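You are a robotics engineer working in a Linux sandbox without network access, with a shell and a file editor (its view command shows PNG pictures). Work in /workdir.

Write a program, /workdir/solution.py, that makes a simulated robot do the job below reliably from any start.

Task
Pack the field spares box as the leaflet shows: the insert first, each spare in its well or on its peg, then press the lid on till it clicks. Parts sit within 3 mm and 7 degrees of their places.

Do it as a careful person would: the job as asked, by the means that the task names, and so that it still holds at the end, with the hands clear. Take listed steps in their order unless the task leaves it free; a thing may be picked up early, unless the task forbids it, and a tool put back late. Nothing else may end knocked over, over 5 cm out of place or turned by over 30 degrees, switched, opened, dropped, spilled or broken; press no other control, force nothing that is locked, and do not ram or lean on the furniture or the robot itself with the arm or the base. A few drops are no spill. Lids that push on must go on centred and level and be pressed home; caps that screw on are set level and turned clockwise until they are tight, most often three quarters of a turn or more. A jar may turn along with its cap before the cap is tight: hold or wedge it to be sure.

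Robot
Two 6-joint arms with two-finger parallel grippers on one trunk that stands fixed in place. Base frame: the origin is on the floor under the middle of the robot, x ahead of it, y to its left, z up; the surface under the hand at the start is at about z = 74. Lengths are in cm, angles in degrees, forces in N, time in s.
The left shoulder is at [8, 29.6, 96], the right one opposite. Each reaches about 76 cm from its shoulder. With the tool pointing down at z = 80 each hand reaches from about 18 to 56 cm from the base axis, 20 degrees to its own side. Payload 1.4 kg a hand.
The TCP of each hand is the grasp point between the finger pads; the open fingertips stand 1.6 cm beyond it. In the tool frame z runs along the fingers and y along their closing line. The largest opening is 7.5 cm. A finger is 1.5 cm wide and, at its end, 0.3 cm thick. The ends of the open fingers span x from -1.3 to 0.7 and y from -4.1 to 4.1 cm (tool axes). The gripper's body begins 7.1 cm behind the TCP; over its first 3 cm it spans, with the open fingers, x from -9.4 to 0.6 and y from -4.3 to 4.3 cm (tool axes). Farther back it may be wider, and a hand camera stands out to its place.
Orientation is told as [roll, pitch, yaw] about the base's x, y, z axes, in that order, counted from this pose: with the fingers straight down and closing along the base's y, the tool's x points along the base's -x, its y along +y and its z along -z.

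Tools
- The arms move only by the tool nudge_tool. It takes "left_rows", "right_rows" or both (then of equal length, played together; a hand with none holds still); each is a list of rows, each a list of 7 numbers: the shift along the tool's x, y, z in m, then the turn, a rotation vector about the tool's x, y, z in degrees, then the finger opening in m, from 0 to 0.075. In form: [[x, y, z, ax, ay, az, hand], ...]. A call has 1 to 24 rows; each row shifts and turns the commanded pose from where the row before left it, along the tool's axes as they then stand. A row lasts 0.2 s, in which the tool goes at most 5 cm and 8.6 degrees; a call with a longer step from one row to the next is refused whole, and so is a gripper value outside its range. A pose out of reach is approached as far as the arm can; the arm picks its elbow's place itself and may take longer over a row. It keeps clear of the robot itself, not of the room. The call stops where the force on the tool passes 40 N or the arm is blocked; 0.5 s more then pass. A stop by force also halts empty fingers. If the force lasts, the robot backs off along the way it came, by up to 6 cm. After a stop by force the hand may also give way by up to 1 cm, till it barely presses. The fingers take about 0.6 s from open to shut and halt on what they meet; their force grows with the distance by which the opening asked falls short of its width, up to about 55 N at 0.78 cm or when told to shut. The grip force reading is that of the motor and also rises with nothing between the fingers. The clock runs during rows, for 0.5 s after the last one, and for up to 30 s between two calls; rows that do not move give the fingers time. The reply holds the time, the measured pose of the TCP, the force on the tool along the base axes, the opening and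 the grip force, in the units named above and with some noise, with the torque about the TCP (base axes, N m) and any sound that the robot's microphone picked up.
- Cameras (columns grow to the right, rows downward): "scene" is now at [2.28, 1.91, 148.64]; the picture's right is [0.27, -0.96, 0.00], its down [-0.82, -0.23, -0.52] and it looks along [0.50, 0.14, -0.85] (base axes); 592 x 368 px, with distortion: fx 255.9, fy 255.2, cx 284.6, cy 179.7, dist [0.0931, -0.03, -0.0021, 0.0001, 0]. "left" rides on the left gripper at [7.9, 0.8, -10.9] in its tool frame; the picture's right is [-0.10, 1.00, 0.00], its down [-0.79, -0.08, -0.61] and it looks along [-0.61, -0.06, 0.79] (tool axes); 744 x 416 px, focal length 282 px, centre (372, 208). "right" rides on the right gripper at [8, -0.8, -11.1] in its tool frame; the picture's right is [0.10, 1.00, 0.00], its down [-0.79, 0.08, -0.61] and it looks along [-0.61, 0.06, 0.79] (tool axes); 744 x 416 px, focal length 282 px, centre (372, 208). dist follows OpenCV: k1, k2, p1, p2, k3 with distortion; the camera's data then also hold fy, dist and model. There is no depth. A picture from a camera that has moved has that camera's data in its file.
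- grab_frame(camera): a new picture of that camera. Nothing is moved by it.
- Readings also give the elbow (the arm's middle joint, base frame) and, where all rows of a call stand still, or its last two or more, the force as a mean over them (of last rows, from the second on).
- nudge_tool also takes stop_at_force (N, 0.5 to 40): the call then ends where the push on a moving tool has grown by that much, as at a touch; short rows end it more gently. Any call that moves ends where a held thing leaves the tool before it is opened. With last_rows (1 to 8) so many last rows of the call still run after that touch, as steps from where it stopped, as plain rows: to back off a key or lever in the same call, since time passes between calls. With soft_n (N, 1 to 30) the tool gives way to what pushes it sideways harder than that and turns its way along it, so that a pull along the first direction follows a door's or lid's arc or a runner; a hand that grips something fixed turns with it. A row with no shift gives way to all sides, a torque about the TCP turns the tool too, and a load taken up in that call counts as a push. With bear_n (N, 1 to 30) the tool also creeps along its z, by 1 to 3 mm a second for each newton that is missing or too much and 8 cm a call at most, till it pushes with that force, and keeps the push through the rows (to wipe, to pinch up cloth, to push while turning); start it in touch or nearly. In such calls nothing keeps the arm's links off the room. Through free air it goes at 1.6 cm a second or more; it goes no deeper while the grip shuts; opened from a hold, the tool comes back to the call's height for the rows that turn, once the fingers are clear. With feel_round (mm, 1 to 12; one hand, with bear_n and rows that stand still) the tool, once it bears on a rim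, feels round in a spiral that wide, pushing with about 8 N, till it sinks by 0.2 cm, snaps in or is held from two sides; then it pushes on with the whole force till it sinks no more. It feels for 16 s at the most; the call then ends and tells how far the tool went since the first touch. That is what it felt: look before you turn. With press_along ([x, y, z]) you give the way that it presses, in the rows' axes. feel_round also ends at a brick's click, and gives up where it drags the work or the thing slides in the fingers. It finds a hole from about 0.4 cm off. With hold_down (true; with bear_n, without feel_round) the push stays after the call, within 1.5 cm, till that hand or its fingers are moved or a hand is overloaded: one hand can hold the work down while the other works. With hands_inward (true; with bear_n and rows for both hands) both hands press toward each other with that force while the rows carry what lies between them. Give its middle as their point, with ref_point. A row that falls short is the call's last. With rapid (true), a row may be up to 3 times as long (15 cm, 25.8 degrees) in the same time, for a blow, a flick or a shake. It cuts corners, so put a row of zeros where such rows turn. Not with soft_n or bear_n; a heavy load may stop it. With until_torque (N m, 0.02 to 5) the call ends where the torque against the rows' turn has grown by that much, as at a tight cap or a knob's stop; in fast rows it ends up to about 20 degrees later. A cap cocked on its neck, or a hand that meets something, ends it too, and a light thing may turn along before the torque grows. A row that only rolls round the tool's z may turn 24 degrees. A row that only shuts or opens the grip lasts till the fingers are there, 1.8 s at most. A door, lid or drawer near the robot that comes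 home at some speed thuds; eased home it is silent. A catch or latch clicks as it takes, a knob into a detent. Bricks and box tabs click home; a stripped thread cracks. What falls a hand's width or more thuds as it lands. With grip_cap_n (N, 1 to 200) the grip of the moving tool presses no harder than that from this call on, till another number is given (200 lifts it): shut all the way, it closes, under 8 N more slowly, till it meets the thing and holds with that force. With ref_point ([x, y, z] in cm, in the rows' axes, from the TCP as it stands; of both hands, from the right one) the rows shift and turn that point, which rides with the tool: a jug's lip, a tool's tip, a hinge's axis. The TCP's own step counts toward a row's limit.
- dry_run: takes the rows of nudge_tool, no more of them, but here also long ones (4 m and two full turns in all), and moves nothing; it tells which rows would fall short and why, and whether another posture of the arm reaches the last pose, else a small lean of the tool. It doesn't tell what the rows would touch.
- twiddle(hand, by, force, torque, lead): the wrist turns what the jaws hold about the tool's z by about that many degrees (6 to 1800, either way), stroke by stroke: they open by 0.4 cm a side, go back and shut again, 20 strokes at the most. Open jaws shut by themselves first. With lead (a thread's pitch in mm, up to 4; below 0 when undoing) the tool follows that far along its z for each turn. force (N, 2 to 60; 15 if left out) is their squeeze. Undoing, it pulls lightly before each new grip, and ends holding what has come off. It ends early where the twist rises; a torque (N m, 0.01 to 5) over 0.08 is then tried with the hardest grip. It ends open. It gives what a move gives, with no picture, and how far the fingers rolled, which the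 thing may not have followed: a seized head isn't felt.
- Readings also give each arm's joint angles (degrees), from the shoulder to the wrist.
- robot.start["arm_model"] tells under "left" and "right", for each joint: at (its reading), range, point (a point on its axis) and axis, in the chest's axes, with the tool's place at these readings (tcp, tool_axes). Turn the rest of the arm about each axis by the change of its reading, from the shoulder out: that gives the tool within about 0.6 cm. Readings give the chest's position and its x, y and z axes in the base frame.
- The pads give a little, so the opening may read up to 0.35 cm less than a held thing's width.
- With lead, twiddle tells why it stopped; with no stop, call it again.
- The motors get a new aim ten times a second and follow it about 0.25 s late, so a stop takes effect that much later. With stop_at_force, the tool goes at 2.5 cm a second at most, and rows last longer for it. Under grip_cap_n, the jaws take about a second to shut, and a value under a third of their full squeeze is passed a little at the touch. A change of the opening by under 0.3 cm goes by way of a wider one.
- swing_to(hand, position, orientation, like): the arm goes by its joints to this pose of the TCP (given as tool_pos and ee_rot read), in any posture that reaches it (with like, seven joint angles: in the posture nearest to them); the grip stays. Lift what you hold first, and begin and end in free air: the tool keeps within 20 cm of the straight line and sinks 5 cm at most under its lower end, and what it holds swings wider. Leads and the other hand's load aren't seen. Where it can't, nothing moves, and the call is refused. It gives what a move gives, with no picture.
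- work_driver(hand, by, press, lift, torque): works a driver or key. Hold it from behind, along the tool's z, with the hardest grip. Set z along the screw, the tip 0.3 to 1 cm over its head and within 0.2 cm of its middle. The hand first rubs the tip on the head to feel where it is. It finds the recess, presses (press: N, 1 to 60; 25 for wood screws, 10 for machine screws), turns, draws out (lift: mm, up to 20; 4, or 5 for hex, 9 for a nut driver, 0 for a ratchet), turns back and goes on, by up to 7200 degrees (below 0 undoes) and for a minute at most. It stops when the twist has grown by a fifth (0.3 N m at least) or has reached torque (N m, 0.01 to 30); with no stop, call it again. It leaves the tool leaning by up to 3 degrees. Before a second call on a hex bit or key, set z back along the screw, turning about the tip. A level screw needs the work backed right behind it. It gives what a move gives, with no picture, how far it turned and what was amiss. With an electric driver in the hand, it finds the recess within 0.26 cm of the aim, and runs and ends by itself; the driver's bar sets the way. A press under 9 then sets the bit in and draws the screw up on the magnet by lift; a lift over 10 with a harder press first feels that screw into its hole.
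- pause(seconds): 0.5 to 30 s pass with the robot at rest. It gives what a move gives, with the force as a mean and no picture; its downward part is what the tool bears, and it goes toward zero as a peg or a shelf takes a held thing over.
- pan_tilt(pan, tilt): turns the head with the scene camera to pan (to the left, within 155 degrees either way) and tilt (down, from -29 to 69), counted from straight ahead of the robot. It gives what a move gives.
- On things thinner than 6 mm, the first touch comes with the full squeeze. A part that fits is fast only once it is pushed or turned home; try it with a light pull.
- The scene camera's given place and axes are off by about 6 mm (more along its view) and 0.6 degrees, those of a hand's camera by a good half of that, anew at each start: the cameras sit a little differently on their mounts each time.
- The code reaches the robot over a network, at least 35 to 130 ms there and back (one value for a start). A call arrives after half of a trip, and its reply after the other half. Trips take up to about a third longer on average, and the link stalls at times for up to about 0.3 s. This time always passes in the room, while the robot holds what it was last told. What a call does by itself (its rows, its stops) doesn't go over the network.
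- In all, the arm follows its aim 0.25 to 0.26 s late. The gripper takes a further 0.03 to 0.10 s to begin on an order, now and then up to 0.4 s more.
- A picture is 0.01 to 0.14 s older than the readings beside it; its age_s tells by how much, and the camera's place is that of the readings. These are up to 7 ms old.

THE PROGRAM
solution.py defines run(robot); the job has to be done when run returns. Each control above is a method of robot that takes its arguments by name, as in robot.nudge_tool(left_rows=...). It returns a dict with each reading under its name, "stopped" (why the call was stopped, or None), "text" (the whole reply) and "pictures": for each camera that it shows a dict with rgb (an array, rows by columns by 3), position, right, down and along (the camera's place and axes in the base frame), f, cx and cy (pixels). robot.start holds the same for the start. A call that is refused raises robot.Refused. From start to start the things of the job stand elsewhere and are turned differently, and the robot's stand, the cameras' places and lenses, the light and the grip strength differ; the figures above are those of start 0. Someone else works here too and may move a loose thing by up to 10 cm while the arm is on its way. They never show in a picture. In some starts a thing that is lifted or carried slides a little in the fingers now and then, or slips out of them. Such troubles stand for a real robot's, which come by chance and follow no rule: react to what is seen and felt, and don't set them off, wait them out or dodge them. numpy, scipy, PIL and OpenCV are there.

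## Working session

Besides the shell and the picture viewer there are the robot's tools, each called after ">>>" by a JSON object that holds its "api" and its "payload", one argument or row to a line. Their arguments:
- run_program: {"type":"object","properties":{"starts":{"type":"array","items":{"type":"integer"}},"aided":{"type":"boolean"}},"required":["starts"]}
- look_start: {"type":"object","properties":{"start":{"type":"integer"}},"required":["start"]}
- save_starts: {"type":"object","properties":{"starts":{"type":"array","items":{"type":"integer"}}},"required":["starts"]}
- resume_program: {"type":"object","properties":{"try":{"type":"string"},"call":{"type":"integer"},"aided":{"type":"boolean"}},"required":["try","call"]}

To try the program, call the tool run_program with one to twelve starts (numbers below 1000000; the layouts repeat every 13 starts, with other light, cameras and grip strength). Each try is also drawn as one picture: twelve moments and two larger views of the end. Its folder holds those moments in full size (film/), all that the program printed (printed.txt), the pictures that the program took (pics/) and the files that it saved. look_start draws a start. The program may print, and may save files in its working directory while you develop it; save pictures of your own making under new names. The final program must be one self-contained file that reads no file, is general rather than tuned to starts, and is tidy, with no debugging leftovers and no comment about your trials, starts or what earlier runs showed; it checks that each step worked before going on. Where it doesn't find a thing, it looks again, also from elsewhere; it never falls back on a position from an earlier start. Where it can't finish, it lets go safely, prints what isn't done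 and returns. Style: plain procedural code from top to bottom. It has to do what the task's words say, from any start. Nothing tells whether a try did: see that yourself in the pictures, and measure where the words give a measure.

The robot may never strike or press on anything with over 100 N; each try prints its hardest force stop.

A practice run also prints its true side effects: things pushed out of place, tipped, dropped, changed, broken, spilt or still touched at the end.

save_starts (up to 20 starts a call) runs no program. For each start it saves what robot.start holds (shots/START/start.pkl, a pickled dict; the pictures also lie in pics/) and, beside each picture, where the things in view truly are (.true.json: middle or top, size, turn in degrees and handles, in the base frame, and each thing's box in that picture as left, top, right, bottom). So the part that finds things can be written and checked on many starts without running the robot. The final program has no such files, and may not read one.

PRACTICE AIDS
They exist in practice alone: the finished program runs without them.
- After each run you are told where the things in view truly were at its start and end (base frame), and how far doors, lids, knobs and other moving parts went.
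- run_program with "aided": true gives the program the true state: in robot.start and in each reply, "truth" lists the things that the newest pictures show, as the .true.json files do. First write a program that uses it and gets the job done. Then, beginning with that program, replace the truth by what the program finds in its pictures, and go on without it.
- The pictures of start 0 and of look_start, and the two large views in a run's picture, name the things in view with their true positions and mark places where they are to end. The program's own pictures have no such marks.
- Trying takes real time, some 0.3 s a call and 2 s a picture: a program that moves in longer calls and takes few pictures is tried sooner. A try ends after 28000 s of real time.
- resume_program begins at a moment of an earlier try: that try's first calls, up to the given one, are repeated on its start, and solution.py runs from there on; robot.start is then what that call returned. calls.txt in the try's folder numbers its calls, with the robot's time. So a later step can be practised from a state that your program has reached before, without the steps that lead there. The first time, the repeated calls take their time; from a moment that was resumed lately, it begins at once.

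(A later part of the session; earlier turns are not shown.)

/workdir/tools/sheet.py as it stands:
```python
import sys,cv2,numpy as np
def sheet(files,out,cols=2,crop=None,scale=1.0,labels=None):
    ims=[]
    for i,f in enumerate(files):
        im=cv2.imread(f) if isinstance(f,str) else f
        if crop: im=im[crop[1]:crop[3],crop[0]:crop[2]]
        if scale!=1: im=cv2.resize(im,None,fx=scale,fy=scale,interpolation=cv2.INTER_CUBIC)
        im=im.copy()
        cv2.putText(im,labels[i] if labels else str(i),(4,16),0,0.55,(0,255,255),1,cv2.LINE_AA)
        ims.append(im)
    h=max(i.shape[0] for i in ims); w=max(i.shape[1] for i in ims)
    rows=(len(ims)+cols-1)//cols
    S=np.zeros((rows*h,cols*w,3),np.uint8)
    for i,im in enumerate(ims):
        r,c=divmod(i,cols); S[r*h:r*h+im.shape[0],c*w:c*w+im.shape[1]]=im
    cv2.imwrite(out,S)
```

```bash
cd /workdir && cat src/e_*.py src/f_*.py
```

```text
# ---------------------------------------------------------------- keeping track of things

PAD = np.array([0.1, 0.0, 1.3])
SLIDE = np.diag(np.r_[0.25, 0.02, 0.35, np.radians([1, 7, 3])] ** 2)


def things():
    """The things whose places are known, the large ones first and the trays last."""
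    names = [name for name, frame in FRAMES.items() if 'kind' in frame and not is_lost(name)]
    return sorted(names, key=lambda name: (name.endswith('tray'), -FRAMES[name]['model']['radius']))


def held_by(hand):
    return [name for name in things() if FRAMES[name]['parent'] == hand]


def slack(name):
    """The covariance of how a thing may have shifted: in the fingers, in its seat or on the table."""
    frame = FRAMES[name]
    if frame['parent'] in ARMS:
        at_pads = adjoint(inverse(frame['pose']) @ shift(*PAD))
        return at_pads @ SLIDE @ at_pads.T
    if frame['parent'] is None:
        return doubt(0.5, 0.02, 0.1, 4, room_axes(frame['pose']))
    return doubt(0.12, 0.05, 0.3, 0.5) if name == 'insert' else doubt(0.08, 0.05, 2, 10)


def fit_frames(shot, names, extra=0):
    """Fits these frames' models as one rigid group, from where they are believed to be."""
    pose, slope = between(shot['camera'], names[0])
    group = [(FRAMES[name]['model'], between(names[0], name)[0]) for name in names]
    result = fit(shot, group, pose, slope @ STATE['cov'] @ slope.T + extra, scenery(shot, names))
    return result and dict(result, slope=slope)


def follow(shot, name):
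    """Finds a thing again close to its place and learns from it: 'seen', 'hidden' or 'missing'."""
    held = FRAMES[name]['parent'] in ARMS
    for extra in (np.zeros((6, 6)), slack(name)):
        result = shot['fits'][name] = fit_frames(shot, [name], extra)
        if result is None or (result['share'] < 0.4 and result['distinct'] < 45):
            return 'missing' if extra.any() else 'hidden'
        if (result['edge_match'] > (0.5 if extra.any() else 0.4) and result['surprise'] < (12 if held else 25)
                and (result['colour_match'] > 0.35 or len(result['spots']) < 6)):
            loosen(name, extra)
            trust = 0.02 if name.endswith('tray') else 1
            learn(result['slope'], trust * result['information'], trust * result['pull'])
            return 'seen'
    return 'missing'


def find_fingers(shot, hand):
    """Learns from the empty fingers how the camera sits on the hand."""
    result = shot['fits'][hand] = fit_frames(shot, [hand])
    if result and result['edge_match'] > 0.5 and result['surprise'] < 40:
        learn(result['slope'], result['information'] / 4, result['pull'] / 4)


def find_bearings(shot):
    """While a camera's aim is still vague, sets it roughly by all that it shows."""
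    names = [name for name in things() if FRAMES[name]['parent'] not in ARMS]
    if names:
        slope = between(shot['camera'], names[0])[1][3:]
        if np.trace(slope @ STATE['cov'] @ slope.T) > np.radians(2.5) ** 2:
            result = fit_frames(shot, names)
            if not result or result['edge_match'] < 0.35 or result['distinct'] < 100:
                return False
            learn(result['slope'], result['information'] / 50, result['pull'] / 50)
    return True


def digest(camera, picture):
    """Updates the estimate by a picture; the shot that comes back tells what was seen in it."""
    shot = dict(prepare(camera, picture), fits={}, status={})
    if camera in ARMS:
        arm = ARMS[camera]
        note_joints(camera, joints_near(camera, arm['joints'], 0.05, read_camera(picture) @ inverse(arm['mount'])))
        if not held_by(camera):
            find_fingers(shot, camera)
    else:
        set_frame(shot['camera'], None, read_camera(picture), doubt(0.4, 0.9, 0.5, 0.5))
    shot['aimed'] = find_bearings(shot)
    if shot['aimed']:
        for name in things():
            shot['status'][name] = follow(shot, name)
    return shot


def look(robot, camera):
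    return digest(camera, robot.grab_frame(camera=camera)['pictures'][camera])


# ---------------------------------------------------------------- searching a picture for things

LARGE = ['insert', 'lid', 'box', 'lid tray', 'picking tray']
SPARES = ['pot', 'oil', 'reel', 'primer', 'filter 1', 'filter 2', 'nut 1', 'nut 2', 'sprocket']
BENCH = (50, 5), (30, 60)


def kind_of(name):
    return name.rstrip(' 12')


def grid(centre, half, step):
    """Points a step apart on a level rectangle."""
    xs, ys = (c + step * np.arange(-round(h / step), round(h / step) + 1) for c, h in zip(centre, half))
    return np.dstack(np.meshgrid(xs, ys)).reshape(-1, 2)


def covers(name, point, margin=0.0):
    """Whether a point lies over a known thing's footprint."""
    if name not in things():
        return False
    inside = carry(inverse(where(name)), np.r_[point[:2], TABLE])
    return (np.abs(inside[:2]) < FRAMES[name]['model']['size'][:2] / 2 + margin).all()


def ground(kind, point):
    """The height at which a thing of this kind would stand there."""
    if kind == 'box' or kind.endswith('tray'):
        return TABLE
    if kind not in LARGE and covers('insert', point):
        return where('insert')[2, 3] + INSERT['top']
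    on_tray = covers('lid tray', point) or covers('picking tray', point)
    return TABLE + TRAY_FLOOR * (on_tray or (kind in LARGE and 'lid tray' not in things()))


def rests(kind, step, lying):
    """The poses in which a thing may rest on the origin, about a step apart at its rim."""
    model, pose = MODELS[kind], np.eye(4)
    if lying:
        pose = shift(z=model['size'][0] / 2) @ turn('y', 90) @ turn('z', 90) @ shift(*-model['middle'])
    whole = 360 if lying else model['symmetry']
    count = int(np.radians(whole) * model['radius'] / step / 1.5) + 1
    return [turn('z', whole * k / count) @ pose for k in range(count)]


def guesses(shot, kind, area, lying):
    """Poses within an area (centre and half sizes) where the picture has a thing's colours and outline, best first."""
    model, camera = MODELS[kind], where(shot['camera'])
    tile, blur, farthest = (10, 2, 150) if kind in LARGE else (5, 1, 48)
    found, jitter = [], np.array([0.5, 0.5, 0, 0, 0, 0.75 / model['radius']])
    for spot in grid(*area, tile):
        spot = np.r_[spot, ground(kind, spot)]
        seen = inverse(camera) @ shift(*spot)
        if not in_picture(shot, seen[:3, 3], -20) or seen[2, 3] > farthest:
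            continue
        step = 2 * blur * seen[2, 3] / shot['focal'][0]
        steps = np.pad(grid((0, 0), (tile / 2, tile / 2), step), ((0, 0), (0, 4)))
        for rest in rests(kind, step, lying):
            view = outlook(shot, [(model, rest)], seen, most=100)
            colours = colour_scores(shot, view, seen, steps[:, :3])
            if view['share'] < 0.5 or colours.max() < 0.25:
                break
            likely = np.nonzero(colours > colours.max() - 0.35)[0]
            scores = edge_scores(shot, view, seen, steps[likely], blur) + 0.15 * colours[likely]
            if scores.max() > 0.25:
                best = np.repeat(likely[np.argsort(-scores)[:6]], 30)
                finer = steps[best] + STATE['random'].uniform(-step, step, (len(best), 6)) * jitter
                scores = edge_scores(shot, view, seen, finer, blur - 1) + 0.15 * colours[best]
                found.append((scores.max(), shift(*spot) @ as_pose(finer[scores.argmax()]) @ rest, spot[2]))
    for _, pose, level in sorted(found, key=lambda entry: -entry[0]):
        ray = pose[:3, 3] - camera[:3, 3]
        yield shift(*ray / ray[2] * (ground(kind, pose[:3, 3]) - level)) @ pose


def is_free(kind, pose):
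    """Whether no known thing is where this one would be."""
    middle = carry(pose, MODELS[kind]['middle'])
    for name in things():
        other = FRAMES[name]['model']
        if name in LARGE:
            packing = name != 'lid' and kind not in LARGE and FRAMES['insert']['parent'] == 'box'
            taken = name.endswith('tray') == kind.endswith('tray') and covers(name, middle, 0.5) and not packing
        else:
            gap = np.linalg.norm(carry(where(name), other['middle']) - middle)
            taken = kind not in LARGE and gap < 0.45 * (other['size'][0] + MODELS[kind]['size'][0])
        if taken:
            return False
    return True


def candidates(shot, kind, area, lying):
    """A few different guesses at a thing, each fitted to the picture and rated."""
    model, camera, tried, rated = MODELS[kind], inverse(where(shot['camera'])), [], []
    for pose in guesses(shot, kind, area, lying):
        if len(tried) == 6:
            break
        apart = [as_step(inverse(other) @ pose) for other in tried]
        if is_free(kind, pose) and all(np.linalg.norm(step[:3]) > 0.3 * model['radius']
                                       or (kind != 'nut' and np.linalg.norm(step[3:]) > 1) for step in apart):
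            tried.append(pose)
            spread_of_guess = (0.6, 0.2, 0.3, 3) if kind in LARGE else (0.15, 0.1, 5 * lying, 8)
            result = fit(shot, [(model, np.eye(4))], camera @ pose, doubt(*spread_of_guess, room_axes(pose)), scenery(shot))
            if result and result['share'] > 0.5:
                rated.append(dict(result, kind=kind, guess=pose, rating=result['edge_match'] + result['colour_match'] / 2))
    return rated


def take_up(shot, name, candidate):
    """Enters a thing that has been found into the estimate."""
    kind, pose = candidate['kind'], candidate['guess']
    set_frame(name, None, pose, doubt(3, 0.04, 0.1 if lean(pose) < 45 else 5, 15, room_axes(pose)),
              model=MODELS[kind], kind=kind, lost=False)
    learn(between(shot['camera'], name)[1], candidate['information'], candidate['pull'])
    shot['status'][name] = 'seen'


def search(shot, names, area=BENCH, lying=False):
    """Searches a picture for those of these things that are lost and takes up the ones it is sure of."""
    lost = [name for name in names if name not in things()]
    kinds = sorted(set(map(kind_of, lost))) if shot['aimed'] else []
    rated = [candidate for kind in kinds for candidate in candidates(shot, kind, area, lying)]
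    for candidate in sorted(rated, key=lambda candidate: -candidate['rating']):
        kind = candidate['kind']
        wanted = [name for name in lost if kind_of(name) == kind and name not in things()]
        if wanted and candidate['rating'] > LEAST_RATING.get(kind, 1.0) and is_free(kind, candidate['guess']):
            take_up(shot, wanted[0], candidate)


LEAST_RATING = {'lid tray': 0.5, 'picking tray': 0.6, 'box': 0.9}
```

```bash
cd /workdir && cat src/g_*.py src/h_*.py
```

```text
# ---------------------------------------------------------------- moving the soft arms
# A joint sticks until its command leads it by some degrees, so every command
# leads by what that joint last needed in that direction, plus its sag under a load.

LEAD = np.array([[-0.7, -1.7, -1.4, -1.4, -1.25, -1.1], [0.7, 1.5, 0.7, 1.5, 1.25, 1.1]])
HOLDING_URGE = np.array([0.55, 0.3, 0.3, 0.3, 0.4, 0.4])
SMALLEST_MOVE = np.array([0.04, 0.08, 0.06, 0.1, 0.1, 0.1])
TRAVEL_HEIGHT = TABLE + 9
SHOULDER = 1


class Setback(Exception):
    """A step did not work. The job goes on from what the robot then holds and sees."""


def link_angles(hand):
    """The joint readings corrected for the play and give of the gears."""
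    arm = ARMS[hand]
    return arm['joints'] + arm['effect'][:, 10:] @ arm['errors'][10:]


def angles_for(hand, poses):
    """The link angles at which the tool truly has these poses."""
    arm = ARMS[hand]
    angles = joints_for(hand, inverse(FRAMES[hand + ' foot']['pose']) @ poses @ inverse(FRAMES[hand]['pose']))
    typical = np.where(np.isfinite(angles), angles, arm['joints']).reshape(-1, 6)[0]
    return angles - joint_errors(hand, typical, np.zeros(6)) @ arm['errors']


def pose_at(hand, angles):
    """The tool's true pose at these link angles."""
    true = angles + joint_errors(hand, angles, np.zeros(6)) @ ARMS[hand]['errors']
    return FRAMES[hand + ' foot']['pose'] @ arm_chain(hand, true)[0] @ FRAMES[hand]['pose']


def room_to_limits(angles):
    """Degrees left to the nearest joint limit or to a straight elbow; negative when out of reach."""
    room = np.minimum(angles - JOINT_LOW, JOINT_HIGH - angles)
    room[..., 2] = np.minimum(room[..., 2], angles[..., 2] - np.degrees(FOREARM_BEND) - 3)
    return np.nan_to_num(room.min(), nan=-99)


def within_limits(commands):
    low = JOINT_LOW + 0.5
    low[2] = np.degrees(FOREARM_BEND) + 3
    return np.clip(commands, low, JOINT_HIGH - 0.5)


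def take_reply(reply):
    for hand, arm in ARMS.items():
        note_joints(hand, read_joints(reply, hand))
        arm['width'] = reply[hand + '_grip_width']
        FRAMES[hand]['model'] = gripper_model(arm['width'])
    STATE['reply'] = reply
    STATE['clicks'] += reply['text'].lower().count('click')


def restate_command(robot, hand):
    """After a call that ended by itself, commands the arm to stay where it is."""
    arm = ARMS[hand]
    arm.update(command=within_limits(arm['joints'] + arm['lead'].mean(0) + arm['sag']), urge=np.zeros(6))
    pose = arm_chain(hand, arm['command'])[0]
    take_reply(robot.swing_to(hand=hand, position=pose[:3, 3].tolist(), like=list(STATE['reply'][hand + '_joint angles']),
                              orientation=Rotation.from_matrix((pose @ DOWN)[:3, :3]).as_euler('xyz', True).tolist()))


def send(robot, hand, commands, **options):
    """Plays joint commands, one to a row. It is a setback if the robot stops or its load slips out."""
    arm = ARMS[hand]
    rows, last = [], arm_chain(hand, arm['command'])[0]
    for command in within_limits(commands):
        pose = arm_chain(hand, command)[0]
        step = as_step(inverse(last) @ pose)
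        pieces = int(max(np.linalg.norm(step[:3]) / 4.9, np.degrees(np.linalg.norm(step[3:])) / 8.5)) + 1
        for k in range(pieces):
            moved = as_pose(step * k / pieces)[:3, :3].T @ step[:3] / pieces
            rows.append([*(moved / 100).tolist(), *np.degrees(step[3:] / pieces).tolist(), arm['opening'] / 100])
        last, arm['command'] = pose, command
    for first in range(0, len(rows), 24):
        reply = robot.nudge_tool(**{hand + '_rows': rows[first:first + 24]}, **options)
        take_reply(reply)
        if reply['stopped'] or 'out of reach' in reply['text']:
            restate_command(robot, hand)
            raise Setback(reply['stopped'] or 'a pose was out of reach')
        if held_by(hand) and arm['opening'] == 0 and arm['width'] < 0.4:
            restate_command(robot, hand)
            raise Setback('it slipped out of the fingers')


def drive(robot, hand, path, free=True):
    """Leads the links along a path of angles; in free air it learns how far each joint trails."""
    arm, start = ARMS[hand], link_angles(hand)
    steps = np.diff(np.r_[[start], path], axis=0)
    ways = np.clip(steps / (0.3 * np.abs(steps).mean(0) + 0.02), -1, 1)
    leads = arm['lead'].mean(0) + arm['sag'] + ways * np.ptp(arm['lead'], axis=0) / 2
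    arm['urge'] = 0.7 * ways[-1]
    send(robot, hand, np.r_[[start + leads[0]], path + leads])
    short = np.clip(path[-1] - link_angles(hand), -0.8, 0.8)
    for j in np.nonzero(free & (np.abs(path[-1] - start) > 1) & (np.abs(ways[-1]) == 1))[0]:
        way = int(ways[-1, j] > 0)
        arm['lead'][way, j] = LEAD[way, j] + np.clip(arm['lead'][way, j] + 0.3 * short[j] - LEAD[way, j], -0.7, 0.7)


def inch(robot, hand, goal, coarseness=1):
    """One small step toward link angles: a joint that is off is led harder each time until it slips,
    and is eased once it is there. False when all joints are there and eased."""
    arm, now = ARMS[hand], link_angles(hand)
    error, half = goal - now, np.ptp(arm['lead'], axis=0) / 2
    off = np.abs(error) > SMALLEST_MOVE * coarseness
    harder = np.abs(arm['urge']) + 0.07 * coarseness + 0.4 * np.minimum(np.abs(error), 0.8) / half
    urge = np.sign(error) * np.where(error * arm['urge'] > 0, np.clip(harder, 0.65, 2.2), 0.65)
    urge = np.where(off, urge, np.where(arm['urge'] < 0, -1, 1) * HOLDING_URGE)
    changed, arm['urge'] = off | (urge != arm['urge']), urge
    if changed.any():
        command = now + off * error + arm['lead'].mean(0) + arm['sag'] + urge * half
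        send(robot, hand, [np.where(changed, command, arm['command'])])
    return changed.any()


def grip(robot, hand, opening, force=200):
    arm = ARMS[hand]
    arm['opening'] = float(np.clip(opening, 0, OPEN))
    send(robot, hand, [arm['command']] * 2, grip_cap_n=force)


def line_to(hand, goal, step):
    """Link angles along the straight way from the tool's pose to the goal."""
    start = where(hand)
    way = as_step(inverse(start) @ goal)
    count = int(max(np.linalg.norm(way[:3]), np.degrees(np.linalg.norm(way[3:])) / 2.5) / step) + 1
    path = angles_for(hand, np.array([start @ as_pose(way * (k + 1) / count) for k in range(count)]))
    path += np.linspace(1, 0, count + 1)[1:, None] * (link_angles(hand) - angles_for(hand, start))
    if not np.isfinite(path).all():
        raise Setback('a pose was out of reach')
    return path


def glide(robot, hand, goal, step=1.0, free=True):
    drive(robot, hand, line_to(hand, goal, step), free)


def angles_to_put(hand, point, pose, wrist_slack):
    """Link angles for a tool pose. Wrist joints that are nearly right stay put; the others keep a point of the tool true."""
    now, angles = link_angles(hand), line_to(hand, pose, 9)[-1]
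    angles[3:] = np.where(np.abs(angles - now) < wrist_slack, now, angles)[3:]
    for _ in range(3):
        here = carry(pose_at(hand, angles), point)
        _, axes, points = arm_chain(hand, angles)
        slope = np.radians(np.cross(axes[:3], here - points[:3]).T)
        angles[:3] += np.linalg.solve(slope.T @ slope + 1e-4 * np.eye(3), slope.T @ (carry(pose, point) - here))
    return angles


def settle(robot, hand, goal, tolerance, wrist_slack=2):
    """Brings the pads to their place in a tool pose by small steps."""
    for _ in range(10):
        angles = angles_to_put(hand, PAD, goal, wrist_slack)
        near = np.linalg.norm(carry(goal, PAD) - carry(where(hand), PAD)) < tolerance
        if near and np.abs(angles - link_angles(hand))[3:].max() < wrist_slack:
            return
        inch(robot, hand, angles, tolerance / 0.08)


def lowest_point(hand, pose):
    spheres = hand_points(hand, OPEN)
    heights = [(carry(pose, spheres[:, :3])[:, 2] - spheres[:, 3]).min()]
    for name in held_by(hand):
        heights.append(carry(pose @ FRAMES[name]['pose'], FRAMES[name]['model']['creases'][:, :3])[:, 2].min())
    return min(heights)


def raised(hand, pose, height):
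    """The pose raised by a height, and drawn in toward the shoulder as far as the arm's reach calls for."""
    outward = unit(pose[:2, 3] - [6, 30 * SIDE[hand]])
    options = [shift(*-outward * pull, height) @ pose for pull in (0, 1, 2, 4, 7)]
    return next((option for option in options if room_to_limits(angles_for(hand, option)) > 2.5), pose)


def rise(robot, hand):
    """Takes the hand and its load straight up until they are truly above everything on the table."""
    for _ in range(5):
        lack = TRAVEL_HEIGHT - lowest_point(hand, where(hand))
        if lack < 0.7:
            return
        path = line_to(hand, raised(hand, where(hand), min(lack + 0.3, 4.5)), 1.2)
        drive(robot, hand, path, free=False)
        if held_by(hand):
            ARMS[hand]['sag'][1:5] += 0.8 * np.clip(path[-1] - link_angles(hand), -2, 2)[1:5]
    raise Setback('the hand could not rise')


def travel(robot, hand, goal):
    """Goes by the joints to a pose above the things, keeping the hand and its load above them."""
    rise(robot, hand)
    start, end = link_angles(hand), angles_for(hand, goal)
    if room_to_limits(end) < 0:
        raise Setback('a pose was out of reach')
    speed = np.array([4, 5, 6, 7, 7, 7]) * (0.8 if held_by(hand) else 1)
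    count = int((np.abs(end - start) / speed).max() * 1.3) + 2
    share = np.linspace(0, 1, count + 1)[1:]
    share = (share + (1 - np.cos(np.pi * share)) / 2) / 2
    path = start + share[:, None] * (end - start)
    for k in range(count - 1):
        pose = pose_at(hand, path[k])
        lack = TRAVEL_HEIGHT + 1 - lowest_point(hand, pose)
        if lack > 0:
            path[k] = angles_for(hand, raised(hand, pose, lack))
    drive(robot, hand, path)


def park(robot, hand):
    pose = tool_pose((22, 48 * SIDE[hand], 96), 25 * SIDE[hand], 5)
    if np.linalg.norm(where(hand)[:3, 3] - pose[:3, 3]) > 5:
        travel(robot, hand, pose)


def make_way(robot, hand):
    """Parks the other hand."""
    park(robot, 'right' if hand == 'left' else 'left')


def begin_motion(robot):
    STATE['clicks'] = 0
    for arm in ARMS.values():
        arm.update(lead=LEAD.copy(), sag=np.zeros(6), urge=np.zeros(6), opening=OPEN)
    take_reply(robot.start)
    for hand in ARMS:
        restate_command(robot, hand)


# ---------------------------------------------------------------- choosing grips
# A grip is told by its yaw and tilt in the thing's axes. A spare that lies on its side is
# stood up by a steep tilt, or is first gripped from above (tilt 90) and laid down elsewhere.

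TILTS = (0, 8, -8, 16, 24, 30, 36, 42, 47, 51, 53, 55, -36, -40, -44, 90)
# Height of the fingertips above a thing's foot, then the width for each yaw of the grip.
GRIPS = {'pot': (1.45, {0: 3.6}), 'oil': (1.45, {0: 2.55}), 'reel': (1.45, {0: 4.2}), 'primer': (1.35, {0: 2.0}),
         'filter': (1.45, {0: 1.5}), 'nut': (0.45, {0: 1.65}), 'sprocket': (0.4, {0: 3.3}),
         'insert': (2.0, {0: 0.9, 90: 3.3, 180: 0.9, 270: 3.3}), 'lid': (1.2, {0: 1.05, 90: 5.75})}
RELEASE = 0.7


@functools.lru_cache(maxsize=None)
def gripper_points(opening):
    depths = np.r_[np.arange(1.55, -3, -0.35), np.arange(-3.3, -7.2, -0.75)]
    _, back, front, thick = (np.interp(-depths, -np.array(FINGER)[:, 0], column) for column in np.array(FINGER).T)
    points = [[x, side * (opening / 2 + y), z, 0]
              for z, x0, x1, y1 in zip(depths, back, front, thick) for side in (1, -1)
              for x, y in [(x0, 0), (x1, 0)] + [(x, y1) for x in np.linspace(x0, x1, int((x1 - x0) / 0.8) + 2)]]
    points += [[x, y, z, 0.5] for x in np.linspace(-8.9, 0.3, 7) for y in np.linspace(-5, 5, 6) for z in (-7.4, -10)]
    return np.array(points + [[-4.4, 0, -15, 5]])


def hand_points(hand, opening):
    """Spheres (centre and radius, tool axes) that outline the fingers, the gripper and its camera."""
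    camera = FRAMES[hand + ' camera']['pose'][:3, 3]
    return np.r_[gripper_points(opening), [[*camera, 1.4], [*(camera + [-3, 0, -2]), 1.4]]]


def others(*names):
    """The models of all things but these, each with its pose."""
    return [(FRAMES[name]['model'], where(name)) for name in things() if name not in names]


def solids_near(centre, placed):
    """The solids (planes in the room's axes) of these placed models near a point, and last the table."""
    solids = []
    for model, pose in placed:
        normals = model['planes'][..., :3] @ pose[:3, :3].T
        planes = np.tile([0.0, 0.0, 0.0, -99.0], (len(normals), 16, 1))
        planes[:, :normals.shape[1]] = np.dstack([normals, model['planes'][..., 3] - normals @ pose[:3, 3]])
        solids.append(planes[(planes @ np.r_[centre, 1]).max(1) < 18])
    return np.vstack(solids + [np.tile([0.0, 0.0, 1.0, -TABLE], (1, 16, 1))]).astype(np.float32)


def clearance(spheres, poses, solids, floor=-np.inf):
    """The least distance between the solids and the spheres at any of these poses, lifted to the floor if below it."""
    centres = np.vstack([carry(pose, spheres[:, :3]) for pose in poses])
    radii = np.tile(spheres[:, 3], len(poses))
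    centres[:, 2] = np.maximum(centres[:, 2], floor)
    low = centres[:, 2] - radii < TRAVEL_HEIGHT - 1
    points = np.c_[centres[low], np.ones(low.sum())].astype(np.float32)
    distances = np.tensordot(solids, points, (2, 1)).max(1).min(0, initial=9)
    return (distances - radii[low]).min(initial=9)


def site(kind, pose, placed):
    """What the hand has to mind when it is on a thing at this pose among these placed models."""
    centre = pose[:3, 3]
    farthest = np.vstack([centre] + [carry(at, model['creases'][:, :3]) for model, at in placed]).max(0)
    return dict(kind=kind, pose=pose, solids=solids_near(centre, placed), surveyed=farthest[:2] + [4, 1.5],
                own=solids_near(centre, [(MODELS[kind], pose)])[:-1], known={})


def grip_on(kind, yaw, tilt):
    """The tool's pose in a thing's axes."""
    lowest = (np.array([[0.72, 1.55], [-0.43, 1.55]]) - PAD[::2]) @ [np.sin(np.radians(tilt)), np.cos(np.radians(tilt))]
    y = INSERT['rib'][1] if kind == 'insert' else 0
    return tool_pose((0, y, GRIPS[kind][0] + lowest.max()), yaw, tilt) @ shift(*-PAD)


def above(hand, pose, height):
    """The pose raised by this height; from 6 cm on it is also drawn in toward the shoulder."""
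    outward = unit(pose[:2, 3] - [6, 30 * SIDE[hand]])
    return shift(*-outward * max(0, height - 6) * 0.6, height) @ pose


def overhead(hand, tool, pose):
    """The tool pose from which the hand comes down on a thing at this pose."""
    return above(hand, tool, TRAVEL_HEIGHT + 0.3 - pose[2, 3])


def approach_cost(hand, tool, openings, place):
    """The cost of coming down to this tool pose; infinite if out of reach or blocked."""
    angles = angles_for(hand, np.array([tool, above(hand, tool, 3), overhead(hand, tool, place['pose'])]))
    room = room_to_limits(angles)
    spheres = hand_points(hand, openings[0])
    if room < 2.5 or min(clearance(spheres, [tool], place[solids]) for solids in ('solids', 'own')) < 0.05:
        return np.inf
    floor = carry(tool, PAD)[2] + 0.2
    gap = min(clearance(spheres, [above(hand, tool, height) for height in (0, 1.2, 3)], place['solids'], floor),
              clearance(hand_points(hand, openings[1]), [tool], place['solids'], floor))
    if gap < -0.05:
        return np.inf
    centres = carry(tool, spheres[:, :3])
    unknown = (centres[:, :2] + spheres[:, 3:] - place['surveyed'])[centres[:, 2] - spheres[:, 3] < TABLE + 13]
    return (9 * max(0, 1 - gap / 0.8) ** 2 + 2 * max(0, 1 - room / 14) ** 2 + (angles[0, 5] / 110) ** 2
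            + unknown.max(initial=0))


def best_approach(place, hand, style, tilt, spare):
    """The cheapest way to have the hand on a thing with this much opening to spare: cost and grip."""
    kind, key = place['kind'], (hand, style, tilt, spare)
    if key not in place['known']:
        width, options = GRIPS[kind][1][style], [(np.inf, None)]
        for yaw in range(style, style + 360, MODELS[kind]['symmetry'] if kind in LARGE else 15):
            tool = place['pose'] @ grip_on(kind, yaw, tilt)
            if tool[2, 2] < -0.5 and abs(tool[2, 1]) < (0.5 if kind in LARGE else 0.14):
                cost = approach_cost(hand, tool, (min(OPEN, width + spare), width), place)
                off_flats = (yaw + 30) % 60 - 30 if kind == 'nut' and spare != RELEASE else 0
                options.append((cost + (off_flats / 12) ** 2, grip_on(kind, yaw, tilt)))
        place['known'][key] = min(options, key=lambda option: option[0])
    return place['known'][key]


def leaning_cost(tilt, fine):
    """Fine work wants an upright tool."""
    return (max(tilt, -2 * tilt) / 18) ** 2 if fine else (tilt / 45) ** 2


def plan_move(source, target, fine, failed=()):
    """The best hand and grip to carry a thing from one site to another. Ways that have failed cost more."""
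    best = dict(cost=np.inf)
    for tilt, hand, (style, width) in itertools.product(TILTS, SIDE, GRIPS[source['kind']][1].items()):
        cost = leaning_cost(tilt, fine) + 3 * failed.count((hand, tilt))
        for spare, narrowness in ((2.2, 0), (1.0, 1)):
            if cost + narrowness < best['cost']:
                picking, pick = best_approach(source, hand, style, tilt, spare)
                placing, place = best_approach(target, hand, style, tilt, RELEASE) if picking < np.inf else (0, None)
                if cost + narrowness + picking + placing < best['cost']:
                    best = dict(cost=cost + narrowness + picking + placing, hand=hand, tilt=tilt, width=width,
                                opening=min(OPEN, width + spare), pick=pick, source=source['pose'],
                                target=target['pose'] @ place @ inverse(pick))
    return best


def free_sites(name, lying=False):
    """Free places on the table in front of the robot where a thing could be put down, the roomiest first."""
    kind, placed = FRAMES[name]['kind'], others(name)
    model, found = MODELS[kind], []
    outline = np.c_[model['creases'][:, :3], np.zeros(len(model['creases']))]
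    turns = range(0, 360, 45) if lying or name in LARGE else [0]
    for spot, yaw in itertools.product(grid((38, 0), (10, 20), 5), turns):
        pose = shift(*spot, TABLE) @ turn('z', yaw) @ rests(kind, 9, lying)[0]
        if is_free(kind, pose) and not any(covers(other, spot, 2) for other in LARGE if other != name):
            gap = clearance(outline, [pose], solids_near(pose[:3, 3], placed)[:-1])
            if gap > 2 and yaw < (model['symmetry'] or 360) + 360 * lying:
                found.append((min(gap, 7) - np.linalg.norm(spot - [39, 0]) / 8, pose))
    return [site(kind, pose, placed) for _, pose in sorted(found, key=lambda entry: -entry[0])[:24]]


def plan_by_way_of_table(name, source, target, failed):
    """The first leg of a way that puts the thing down in between to take it anew, with the cost of all legs."""
    best = dict(cost=np.inf)
    for count, stop in enumerate(free_sites(name)):
        first = plan_move(source, stop, False, failed)
        cost = first['cost'] + 3 + (plan_move(stop, target, True)['cost'] if first['cost'] < best['cost'] else 0)
        if cost < best['cost']:
            best = dict(first, cost=cost)
        if count > best['cost']:
            break
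    return best


def plan_turning_over(name, source, failed):
    """A move that lays a fallen spare down where it can be stood up."""
    upright = free_sites(name)[:6]
    for stop in free_sites(name, lying=True):
        first = plan_move(source, stop, False, failed)
        if first['cost'] < np.inf and min(plan_move(stop, last, False)['cost'] for last in upright) < 12:
            return first
    return dict(cost=np.inf)


def seat_of(name):
    """The frame that a thing belongs in, its foot's pose there, and how deep it goes in."""
    if name == 'insert':
        return 'box', shift(z=INSERT['foot']), BOX['height'] - INSERT['foot']
    if name == 'lid':
        return 'box', shift(z=BOX['height'] - LID['plug']), LID['plug']
    kind, x, y, _ = SEATS[SPARES.index(name)]
    foot, mouth = (INSERT['top'], INSERT['peg']) if kind in ON_PEG else (INSERT['well'], INSERT['top'])
    return 'insert', shift(x, y, foot), mouth - foot


def packing_cost(insert_pose):
    """How awkward it will be to reach all the seats of an insert at this pose."""
    placed, total = [(MODELS['box'], where('box')), (MODELS['insert'], insert_pose)], 0
    for name in SPARES:
        seat = site(kind_of(name), insert_pose @ seat_of(name)[1], placed)
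        best = 40
        for tilt, hand in itertools.product(TILTS, SIDE):
            if leaning_cost(tilt, True) < best:
                best = min(best, leaning_cost(tilt, True) + best_approach(seat, hand, 0, tilt, RELEASE)[0])
        placed.append((MODELS[seat['kind']], seat['pose']))
        total += best
    return total


def plan_next(name, failed):
    """The next move that brings a thing toward its seat, and whether it ends there."""
    kind, (parent, seat, _) = FRAMES[name]['kind'], seat_of(name)
    source, ways = site(kind, where(name), others(name)), []
    for yaw in (0, 180) if name == 'insert' else [0]:
        target = site(kind, where(parent) @ seat @ turn('z', yaw), others(name))
        later = packing_cost(target['pose']) if name == 'insert' else 0
        direct = plan_move(source, target, True, failed)
        ways.append((direct['cost'] + later, direct, True))
        if direct['cost'] > 7:
            detour = plan_by_way_of_table(name, source, target, failed)
            ways.append((detour['cost'] + later, detour, False))
    cost, plan, final = min(ways, key=lambda way: way[0])
    if cost == np.inf and lean(source['pose']) > 45:
        return plan_turning_over(name, source, failed), False
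    return plan, final
```

```bash
cd /workdir && cat tools/src_v1/j_handle_2.py ex8.py tools/dev.py tools/plan_test.py
```

```text
# ---------------------------------------------------------------- picking and placing

ORIGIN = np.zeros(3)


def pick_up(robot, name, plan):
    """Grips a thing and lifts it above the others; tells whether it is in the hand."""
    hand, kind = plan['hand'], FRAMES[name]['kind']
    ARMS[hand]['opening'] = plan['opening']
    over_top = MODELS[kind]['size'][2] - GRIPS[kind][0] + 1.0
    travel(robot, hand, above(hand, where(name) @ plan['pick'], 9))
    for height in (over_top, 0):
        if look(robot, hand)['status'].get(name) != 'seen':
            return False
        goal = above(hand, where(name) @ plan['pick'], height)
        glide(robot, hand, goal)
        settle(robot, hand, PAD, carry(goal, PAD), 0.15, 0.15 + height / 5, 3)
    look(robot, hand)
    settle(robot, hand, PAD, carry(where(name) @ plan['pick'], PAD), 0.1, 0.1, 3)
    say('grasp err', as_step(inverse(where(name) @ plan['pick']) @ where(hand)) * [1, 1, 1, 57, 57, 57], true_of(name))
    grip(robot, hand, 0, 200 if kind in ('insert', 'lid') else 25)
    say('width', ARMS[hand]['width'], plan['width'], STATE['reply'][hand + '_gripper_force'])
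    if abs(ARMS[hand]['width'] - plan['width'] + 0.1) > 0.4:
        return False
    loosen(name, doubt(0.1, 0.02, 1.5, 2))
    rehang(name, hand)
    before = FRAMES[name]['pose']
    glide(robot, hand, above(hand, where(hand), 4), free=False)
    shot = look(robot, hand)
    say('in hand change', as_step(inverse(before) @ FRAMES[name]['pose']) * [1, 1, 1, 57, 57, 57], true_of(name))
    glide(robot, hand, above(hand, where(name) @ plan['pick'], 5), 2)
    return shot['status'].get(name) == 'seen'


def arc_miss(hand, name, goal):
    """Where a held thing's foot would pass the goal's height if the shoulder alone lowered it, from the goal."""
    foot = where(name)[:3, 3]
    _, axes, points = arm_chain(hand, link_angles(hand))
    way = np.cross(axes[1], foot - points[1])
    return foot + way * (goal[2, 3] - foot[2]) / way[2] - goal[:3, 3], way


def line_up(robot, hand, name, goal, tolerance, tries=12):
    """Holds a thing just over the goal, placed so that lowering the shoulder takes it there."""
    reach = MODELS[FRAMES[name]['kind']]['radius']
    for attempt in range(tries):
        foot = FRAMES[name]['pose'][:3, 3]
        miss, way = arc_miss(hand, name, goal)
        off = as_step(inverse(goal) @ where(name))
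        askew = np.hypot(*off[3:5]) * reach > 0.12 + 0.02 * attempt or abs(off[5]) * reach > (0.06 if reach > 5 else 0.5)
        say('   line', attempt, miss[:2] * 10, f'h {off[2]:.2f}', np.degrees(off[3:]), 'lag', ARMS[hand]['command'] - link_angles(hand))
        level = 0.2 < off[2] < 0.7
        if np.hypot(*miss[:2]) < tolerance and level and not askew:
            return True
        hover = goal[:3, 3] + way / way[2] * (off[2] if level and not askew else 0.45)
        if askew:
            wanted = goal.copy()
            wanted[:3, 3] = hover
            path = line_to(hand, wanted @ inverse(FRAMES[name]['pose']), 9)
        else:
            path = [angles_to_shift(hand, foot, hover - where(name)[:3, 3])]
            if level:
                path[0][1] = link_angles(hand)[1]
        drive(robot, hand, path)
    return False


def dip(robot, hand, name, goal, depth):
    """Lowers a held thing by the shoulder alone to this depth below the goal; returns the depth reached."""
    way = arc_miss(hand, name, goal)[1]
    start = link_angles(hand)
    angle = np.degrees((goal[2, 3] - depth - where(name)[2, 3]) / way[2])
    drive(robot, hand, [start + [0, angle * share, 0, 0, 0, 0] for share in np.linspace(0.2, 1, 5)], free=False)
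    return goal[2, 3] - where(name)[2, 3]


def let_go(robot, hand, name, plan, parent):
    grip(robot, hand, plan['width'] + 0.8)
    rehang(name, parent)
    glide(robot, hand, above(hand, where(hand), 3.5), 0.7)
    glide(robot, hand, above(hand, where(hand), 5.5), 2)


def boot(robot):
    begin_estimate(robot.start); begin_motion(robot); DEV['truth']=robot.start['truth']
    for h in SIDE: park(robot,h)
    take_reply(robot.pan_tilt(pan=12,tilt=56)); r=robot.grab_frame(camera='scene'); place_truth(r['truth']); place_truth([t for t in robot.start['truth'] if t['name'].endswith('tray')]); digest('scene',r['pictures']['scene'])
    for h,s in (('right',-1),('left',1)):
        for p,yaw,t in (([32,10,94],10,8),([45,14,92],0,18)) if h=='right' else (([36,24,95],0,12),([46,17,92],-10,18),([44,34,90],20,12)):
            travel(robot,h,tool_pose((p[0],p[1]*s,p[2]),yaw,t)); r=robot.grab_frame(camera=h); place_truth([t for t in r['truth'] if t['name'].endswith('tray')]); digest(h,r['pictures'][h])
        if h=='right': park(robot,h)
def put_in(robot,name,plan,parent,seat,entry,tol):
    hand=plan['hand']; rel=seat@plan['place']@inverse(plan['pick'])
    mouth=lambda: where(parent)@shift(z=entry)@rel
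    tool=lambda h: above(hand,where(parent)@rel@inverse(FRAMES[name]['pose']),h)
    travel(robot,hand,tool(9)); look(robot,hand)
    glide(robot,hand,tool(entry+1.2)); look(robot,hand)
    for attempt in range(4):
        for k in range(3):
            ok=line_up(robot,hand,name,mouth(),tol); look(robot,hand); m=arc_miss(hand,name,mouth())[0]
            say('  after look',m*10,ok)
            if np.hypot(*m[:2])<tol*1.3: break
        checkpoint('hover')
        d=dip(robot,hand,name,mouth(),.6); off=as_step(inverse(mouth())@where(name)); say('DIP',name,f'{d:.2f}',off[:2]*10,'lag',ARMS[hand]['command']-link_angles(hand),STATE['reply'][hand+'_wrist_force'])
        loosen('box',sigmas(.15,0,0,.5)); look(robot,hand); off=as_step(inverse(mouth())@where(name)); say('   seen',off*[10,10,1,57,57,57],true_of(name))
        if -off[2]>.25: break
        glide(robot,hand,shift(z=.8)@where(hand),free=False)
    else: return False
    glide(robot,hand,shift(z=where(parent)[2,3]+rel[2,3]-where(name)[2,3]-.25)@where(hand),.5,free=False)
    loosen('box',sigmas(.15,0,0,.5)); look(robot,hand); say('DOWN',as_step(inverse(where(parent)@rel)@where(name))*[10,10,1,57,57,57],true_of(name))
    let_go(robot,hand,name,plan,parent); loosen('box',sigmas(.15,0,0,.5))
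    set_frame(name,parent,rel,sigmas(.06,.05,.2 if name=='insert' else 1,.5 if name=='insert' else 8))
    look(robot,hand); say('SEATED',name,as_step(inverse(rel)@FRAMES[name]['pose'])*[10,10,10,57,57,57],true_of(name)); return True
def job(robot):
    boot(robot); checkpoint('boot')
    steps=[('insert','box',shift(z=BOX['floor']),BOX['height']-BOX['floor'],.05)]; used=set()
    for i,(k,*_) in enumerate(SEATS):
        n=[n for n in things() if FRAMES[n]['kind']==k and n not in used][0]; used.add(n); steps.append((n,'insert',seat_pose(i),1.3 if k in ON_PEG else 1.07,.025))
    for name,parent,seat,entry,tol in steps:
        plan=plan_move(name,where(name),where(parent)@seat,True)
        if not plan or plan['tilt']>37: say('skip',name); continue
        say('=====',name,plan['hand'],plan['tilt'],plan['cost']); park(robot,[h for h in SIDE if h!=plan['hand']][0])
        if not pick_up(robot,name,plan): say('PICK FAILED'); return
        checkpoint('held')
        if not put_in(robot,name,plan,parent,seat,entry,tol): say('PUT FAILED'); return
        checkpoint('done')
def run(robot):
    try: job(Spy(robot))
    finally: dump()
# ---- development harness (not part of the final program)
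import pickle,time,os
np.set_printoptions(precision=2,suppress=True,linewidth=190)
DEV=dict(n=0,log=[],truth=None,t0=time.time())
KIND={'field spares box':'box','moulded insert':'insert','starter cord reel':'reel','fuel filter':'filter','mixing oil shot':'oil','gear grease pot':'pot','fuel primer':'primer','rim sprocket':'sprocket','long cover nut':'nut','spares box lid':'lid'}
def say(*a): print(f"[{DEV['n']} {STATE['reply']['clock']:.0f}s]" if 'reply' in STATE else '',*a,flush=True)
class Spy:
    def __init__(s,robot): s.r=robot; s.start=robot.start; s.Refused=robot.Refused
    def __getattr__(s,k):
        def call(**kw):
            r=getattr(s.r,k)(**kw); DEV['n']+=1
            if r.get('truth'): DEV['truth']=r['truth']
            DEV['log'].append((DEV['n'],k,kw,{a:b for a,b in r.items() if a!='pictures'},{h:ARMS[h]['command'].copy() for h in ARMS}))
            if r.get('stopped') or any(w in r.get('text','').lower() for w in('click','thud','sound','out of reach','crack')): say('TEXT',r.get('stopped'),[l for l in r['text'].split('\n') if not l.startswith(('left_','right_','chest','head','clock','left joints','right joints'))])
            return r
        return call
_digest=digest
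def snapshot(): return dict(FRAMES={n:{k:v for k,v in f.items() if k!='model'} for n,f in FRAMES.items()},ARMS=ARMS,STATE={k:v for k,v in STATE.items() if k not in('shots',)},n=DEV['n'])
def restore(d):
    FRAMES.clear(); FRAMES.update(d['FRAMES']); ARMS.update(d['ARMS']); STATE.update(d['STATE']); DEV['n']=d['n']
    for n,f in FRAMES.items():
        if 'kind' in f: f['model']=MODELS[f['kind']]
        if n in ARMS: f['model']=gripper_model(ARMS[n].get('width',7.5))
def digest(camera,picture):
    os.makedirs('dev',exist_ok=True)
    s=snapshot(); s['STATE']=dict(s['STATE']); k=2*len(ARM_SPREAD)+6*len(FRAMES); s['STATE']['cov']=STATE['cov'][:k,:k]; s['STATE'].pop('reply',None)
    pickle.dump(dict(s,camera=camera,picture=picture,truth=DEV['truth']),open(f"dev/{DEV['n']:04d}.pkl",'wb'))
    shot=_digest(camera,picture)
    say('look',camera,' '.join(f"{n[:3]}{'' if shot['status'].get(n,'seen')=='seen' else '?!'}:{f['edge_match']*10:.0f}{min(9,f['colour_match']*10):.0f}/{f['surprise']:.0f}" for n,f in shot['fits'].items() if f and shot['status'].get(n)!='hidden' and not n.endswith('tray')))
    return shot
def checkpoint(tag): pickle.dump(snapshot(),open(f"cp_{DEV['n']}_{tag}.pkl",'wb')); say('CHECKPOINT',tag)
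def dump(): pickle.dump(DEV['log'],open('calls.pkl','wb'))
def place_truth(truth):
    seen={}
    for t in truth:
        k=KIND.get(t['name'],t['name'])
        if k in MODELS:
            seen[k]=seen.get(k,0)+1; n=k if k not in('nut','filter') else f'{k} {seen[k]}'
            if n not in FRAMES: set_frame(n,None,shift(*t['centre'][:2],t['foot_top_z'][0])@turn('z',t['yaw']),doubt(.3,.03 if k in('box','insert','lid') else .2,.1,2),model=MODELS[k],kind=k,lost=False)
def true_of(name):
    c=where(name)[:3,3]; T=[t for t in DEV['truth'] if KIND.get(t['name'])==FRAMES[name]['kind']]
    if T: t=min(T,key=lambda t:np.hypot(*(t['centre'][:2]-c[:2]))); return f"true {t['centre'][:2]} z{t['foot_top_z'][0]} yaw{t['yaw']} tilt{t['tilt']} | est {c} yaw{heading(where(name)):.1f} tilt{lean(where(name)):.1f}"
exec(open('/workdir/tools/lib.py').read())
def setup(s):
    d=pickle.load(open(f'shots/{s}/start.pkl','rb')); begin_estimate(d)
    for h in SIDE: ARMS[h]['errors'][:]=0
    TH=layout_truth(s); place_truth(TH)
    for n,(k,T,t) in truth_things(TH).items():
        if t['tilt']>45: FRAMES[n]['pose']=shift(*t['centre'][:2],74)@turn('z',t['yaw'])@rests(k,9,True)[0]
for s in map(int,sys.argv[1:]):
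    setup(s); t0=time.time(); txt=str(len(things()))
    for n in ['insert',*SPARES,'lid']:
        if is_lost(n): txt+=' '+n+':absent'; continue
        txt+=' '+n[:3]+':'
        for k in range(4):
            p,final=plan_next(n,[])
            if p['cost']==np.inf: txt+='NONE'; par,seat,_=seat_of(n); FRAMES[n]['pose']=where(par)@seat; break
            txt+=f"{p['hand'][0]}{p['tilt']}/{p['cost']:.0f}"+('' if final else f"({p['target'][0,3]:.0f},{p['target'][1,3]:.0f})>"); FRAMES[n]['pose']=p['target']
            if final: rehang(n,seat_of(n)[0]); break
    print(s,f'{time.time()-t0:.0f}s',txt,flush=True)
```

```bash
cd /workdir && export OMP_NUM_THREADS=1 OPENBLAS_NUM_THREADS=1 && cat tools/lib.py tools/mk.sh && (timeout 550 python tools/plan_test.py 1 9 > /tmp/p19.txt 2>&1 &) ; timeout 300 python tools/plan_test.py 2; sleep 60; cat /tmp/p19.txt
```

```text
import glob,pickle,sys,time,os
os.chdir('/workdir')
_src=''.join(open(f).read() for f in sorted(glob.glob('src/[a-x]_*.py')))
open('/tmp/_lib.py','w').write(_src)
exec(compile(_src,'/tmp/_lib.py','exec'))
sys.path.insert(0,'/workdir/tools')
from sheet import sheet
np.set_printoptions(precision=2,suppress=True,linewidth=190)
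KIND={'field spares box':'box','moulded insert':'insert','starter cord reel':'reel','fuel filter':'filter','mixing oil shot':'oil','gear grease pot':'pot','fuel primer':'primer','rim sprocket':'sprocket','long cover nut':'nut','spares box lid':'lid'}
def truth_things(truth):
    out={}
    for t in truth:
        if t['name'] in KIND:
            k=KIND[t['name']]; n=k if k not in('nut','filter') else k+(' 2' if k+' 1' in out else ' 1')
            out[n]=(k,shift(t['centre'][0],t['centre'][1],t['foot_top_z'][0])@turn('z',t['yaw']),t)
    return out
def cmd_pose(c):
    T=shift(*c[0]); T[:3,:3]=c[1]; return T
def replay_state(d):
    for h in SIDE:
        if 'cmd' in d:
            q=joints_for(h,cmd_pose(d['cmd'][h]))
            if np.isfinite(q).all(): ARMS[h]['command']=q
        tool=read_tool(d,h)
        if h in d.get('pictures',{}): tool=read_camera(d['pictures'][h])@inverse(ARMS[h]['mount'])
        note_joints(h,joints_for(h,tool)); FRAMES[h]['model']=gripper_model(d[h+'_grip_width'])
def draw(shot,fits,s=2,crop=None):
    im=cv2.resize(shot['image'].clip(0,255).astype(np.uint8)[:,:,::-1],None,fx=s,fy=s,interpolation=cv2.INTER_CUBIC).copy()
    for n,f in fits.items():
        if f is None: continue
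        px=project(shot,carry(f['pose'],f['points']))
        good=f['found']&(np.abs(f['misses'])<.8) if 'found' in f else np.ones(len(px),bool)
        for p,g in zip(px,good):
            cv2.circle(im,tuple((((p+.5)*s-.5)*16).astype(int)),10 if s<4 else 18,(0,255,0) if g else (255,0,255),-1,cv2.LINE_AA,4)
    return im
def tfit(shot,names):
    pose,slope=between(shot['camera'],names[0])
    group=[(FRAMES[n]['model'],between(names[0],n)[0]) for n in names]
    f=fit(shot,group,pose,slope@STATE['cov']@slope.T,scenery(shot,names))
    if f: f.update(slope=slope,prior=slope@STATE['cov']@slope.T)
    return f
def truth_replay(run,verbose=False,each=None):
    """replays a log with things placed by truth"""
    L=pickle.load(open(f'runs/{run}/log.pkl','rb'))
    begin_estimate(L[0][1]); TH=truth_things(L[0][1]['truth'])
    for t,d in L:
        if t=='scene': TH=truth_things(d['truth']); break
    TH={n:v for n,v in TH.items() if v[2]['tilt']<20}
    for n,(k,T,t) in TH.items(): set_frame(n,None,T,doubt(.04,.02,.1,.4),model=MODELS[k],kind=k)
    big=[n for n in('box','insert','lid') if n in TH]; order=big+[n for n in TH if n not in big]
    for i,(tag,d) in enumerate(L[1:]):
        if not d.get('pictures'): continue
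        replay_state(d); cam,pic=list(d['pictures'].items())[0]
        if cam=='scene': set_frame('scene camera',None,read_camera(pic),doubt(.5,1,.5,.5))
        shot=prepare(cam,pic); fits={}; txt=''
        if cam in SIDE:
            f=fits[cam]=tfit(shot,[cam])
            if f and f['edge_match']>.4 and f['surprise']<40: learn(f['slope'],f['information']/4,f['pull']/4)
        s=between(shot['camera'],'box')[1]
        if np.degrees(np.sqrt(np.trace((s@STATE['cov']@s.T)[3:,3:])))>1.2:
            f=tfit(shot,order)
            if f: txt+=f" ALL:{f['edge_match']:.2f}/{f['surprise']:.0f}"
            if f and f['edge_match']>.35: learn(f['slope'],f['information']/50,f['pull']/50)
        for n in order:
            f=fits[n]=tfit(shot,[n])
            if f is None: continue
            f['used']=f['edge_match']>.45 and f['surprise']<30 and f['share']>.3
            if f['used']: learn(f['slope'],f['information'],f['pull'])
            txt+=f" {n}:{f['edge_match']:.2f}/{f['surprise']:.0f}"
        if verbose: print(i,cam,txt)
        if each: each(i,tag,d,shot,fits)
def plot(series,title='',size=(480,400),line=True,lim=None):
    w,h=size; im=np.full((h,w,3),255,np.uint8); A=np.vstack([np.c_[x,y] for x,y in series]); A=A[np.isfinite(A).all(1)]
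    lo,hi=(A.min(0),A.max(0)) if lim is None else map(np.array,lim); sp=hi-lo+1e-9; lo=lo-.05*sp; sp=sp*1.1
    px=lambda x,y:(int(40+(x-lo[0])/sp[0]*(w-50)),int(h-25-(y-lo[1])/sp[1]*(h-45)))
    for a in (0,1):
        st=10**np.floor(np.log10(sp[a]/4)); st*=[1,1,2,2,5,5,5,5,5,5,5][int(sp[a]/4/st)]
        for v in np.arange(np.ceil(lo[a]/st),(lo[a]+sp[a])/st)*st:
            p,q=(px(v,lo[1]),px(v,lo[1]+sp[1])) if a==0 else (px(lo[0],v),px(lo[0]+sp[0],v))
            cv2.line(im,p,q,(220,220,220)); cv2.putText(im,f'{v:.4g}',(p[0]-10,h-8) if a==0 else (2,p[1]+4),0,.35,(0,0,0))
    for (x,y),c in zip(series,[(200,0,0),(0,0,220),(0,150,0),(160,0,160),(0,140,200),(0,0,0)]*9):
        P=[px(a,b) for a,b in zip(x,y) if np.isfinite(a+b)]
        for i,p in enumerate(P):
            cv2.circle(im,p,2,c,-1)
            if line and i: cv2.line(im,P[i-1],p,c,1,cv2.LINE_AA)
    cv2.putText(im,title,(60,14),0,.5,(0,0,0)); return im
def rectify(shot,T,w,h,s=20,cam=None):
    u,v=np.meshgrid(np.arange(-w/2,w/2,1/s),np.arange(h/2,-h/2,-1/s)); P=carry(inverse(where(shot['camera']) if cam is None else cam)@T,np.dstack([u,v,0*u]))
    im=sample(shot['image'],project(shot,P),cv2.INTER_CUBIC).clip(0,255).astype(np.uint8)[:,:,::-1].copy()
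    for a in range(-int(w/2),int(w/2)+1):
        for b in range(-int(h/2),int(h/2)+1): cv2.circle(im,(int(round((a+w/2)*s)),int(round((h/2-b)*s))),2 if (a%5==0 and b%5==0) else 0,(0,255,255),-1)
    return im
def layout_truth(s):
    import json
    out={}
    T=pickle.load(open('tools/layouts.pkl','rb'))[s%13]
    extra=[t for f in glob.glob(f'shots/{s%13}/pics/*.true.json') for t in json.load(open(f))['things']]
    for f in glob.glob(f'runs/010_start{s%13 if s%13!=1 else 14}/log.pkl'):
        if not {'picking tray','lid tray'}<={t['name'] for t in T+extra}: extra+=[t for _,d in pickle.load(open(f,'rb')) for t in d['truth']]
    trays={t['name']:t for t in extra+T if t['name'] in('picking tray','lid tray')}
    return [t for t in T if t['name'] in KIND]+list(trays.values())
def place_truth(truth,sig=None):
    for n,(k,T,t) in truth_things(truth).items(): set_frame(n,None,T,doubt(.04,.02,.1,.4) if sig is None else sig,model=MODELS[k],kind=k,lost=False)
    for t in truth:
        if t['name'] in('picking tray','lid tray'): set_frame(t['name'],None,shift(*t['centre'][:2],74)@turn('z',t['yaw']),doubt(.1,.02,.1,.5),model=MODELS[t['name']],kind=t['name'],lost=False)
#!/bin/bash
# mk.sh [extra files...]: builds solution.py from src plus development files
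cd /workdir; cat src/[a-z]_*.py "$@" > solution.py; python3 -c "import ast;ast.parse(open('solution.py').read())" && wc -l solution.py
2 134s 14 ins:l0/1 pot:l-8/4 oil:r0/3(38,0)>l8/0 ree:l30/8(38,0)>l0/5 pri:l24/2 fil:l0/4 fil:l16/5 nut:r-8/8(28,-10)>l0/4 nut:r42/7(28,-5)>l0/3 spr:l53/15(28,-10)>l0/4 lid:l30/3
1 52s 14 ins:l0/1 pot:r30/9(33,15)>l36/5 oil:r8/3(28,5)>l0/0 ree:l0/5 pri:l36/5 fil:l0/3 fil:l24/5 nut:l16/5 nut:NONE spr:l0/5 lid:l30/3
9 111s 14 ins:l0/1 pot:l36/5 oil:r51/5(33,15)>l0/0 ree:l24/8(28,10)>l0/4 pri:r-40/6(28,-5)>l8/2 fil:l0/3 fil:r36/8 nut:l0/6 nut:r51/10(28,-5)>l30/4 spr:l0/4 lid:l30/3
```

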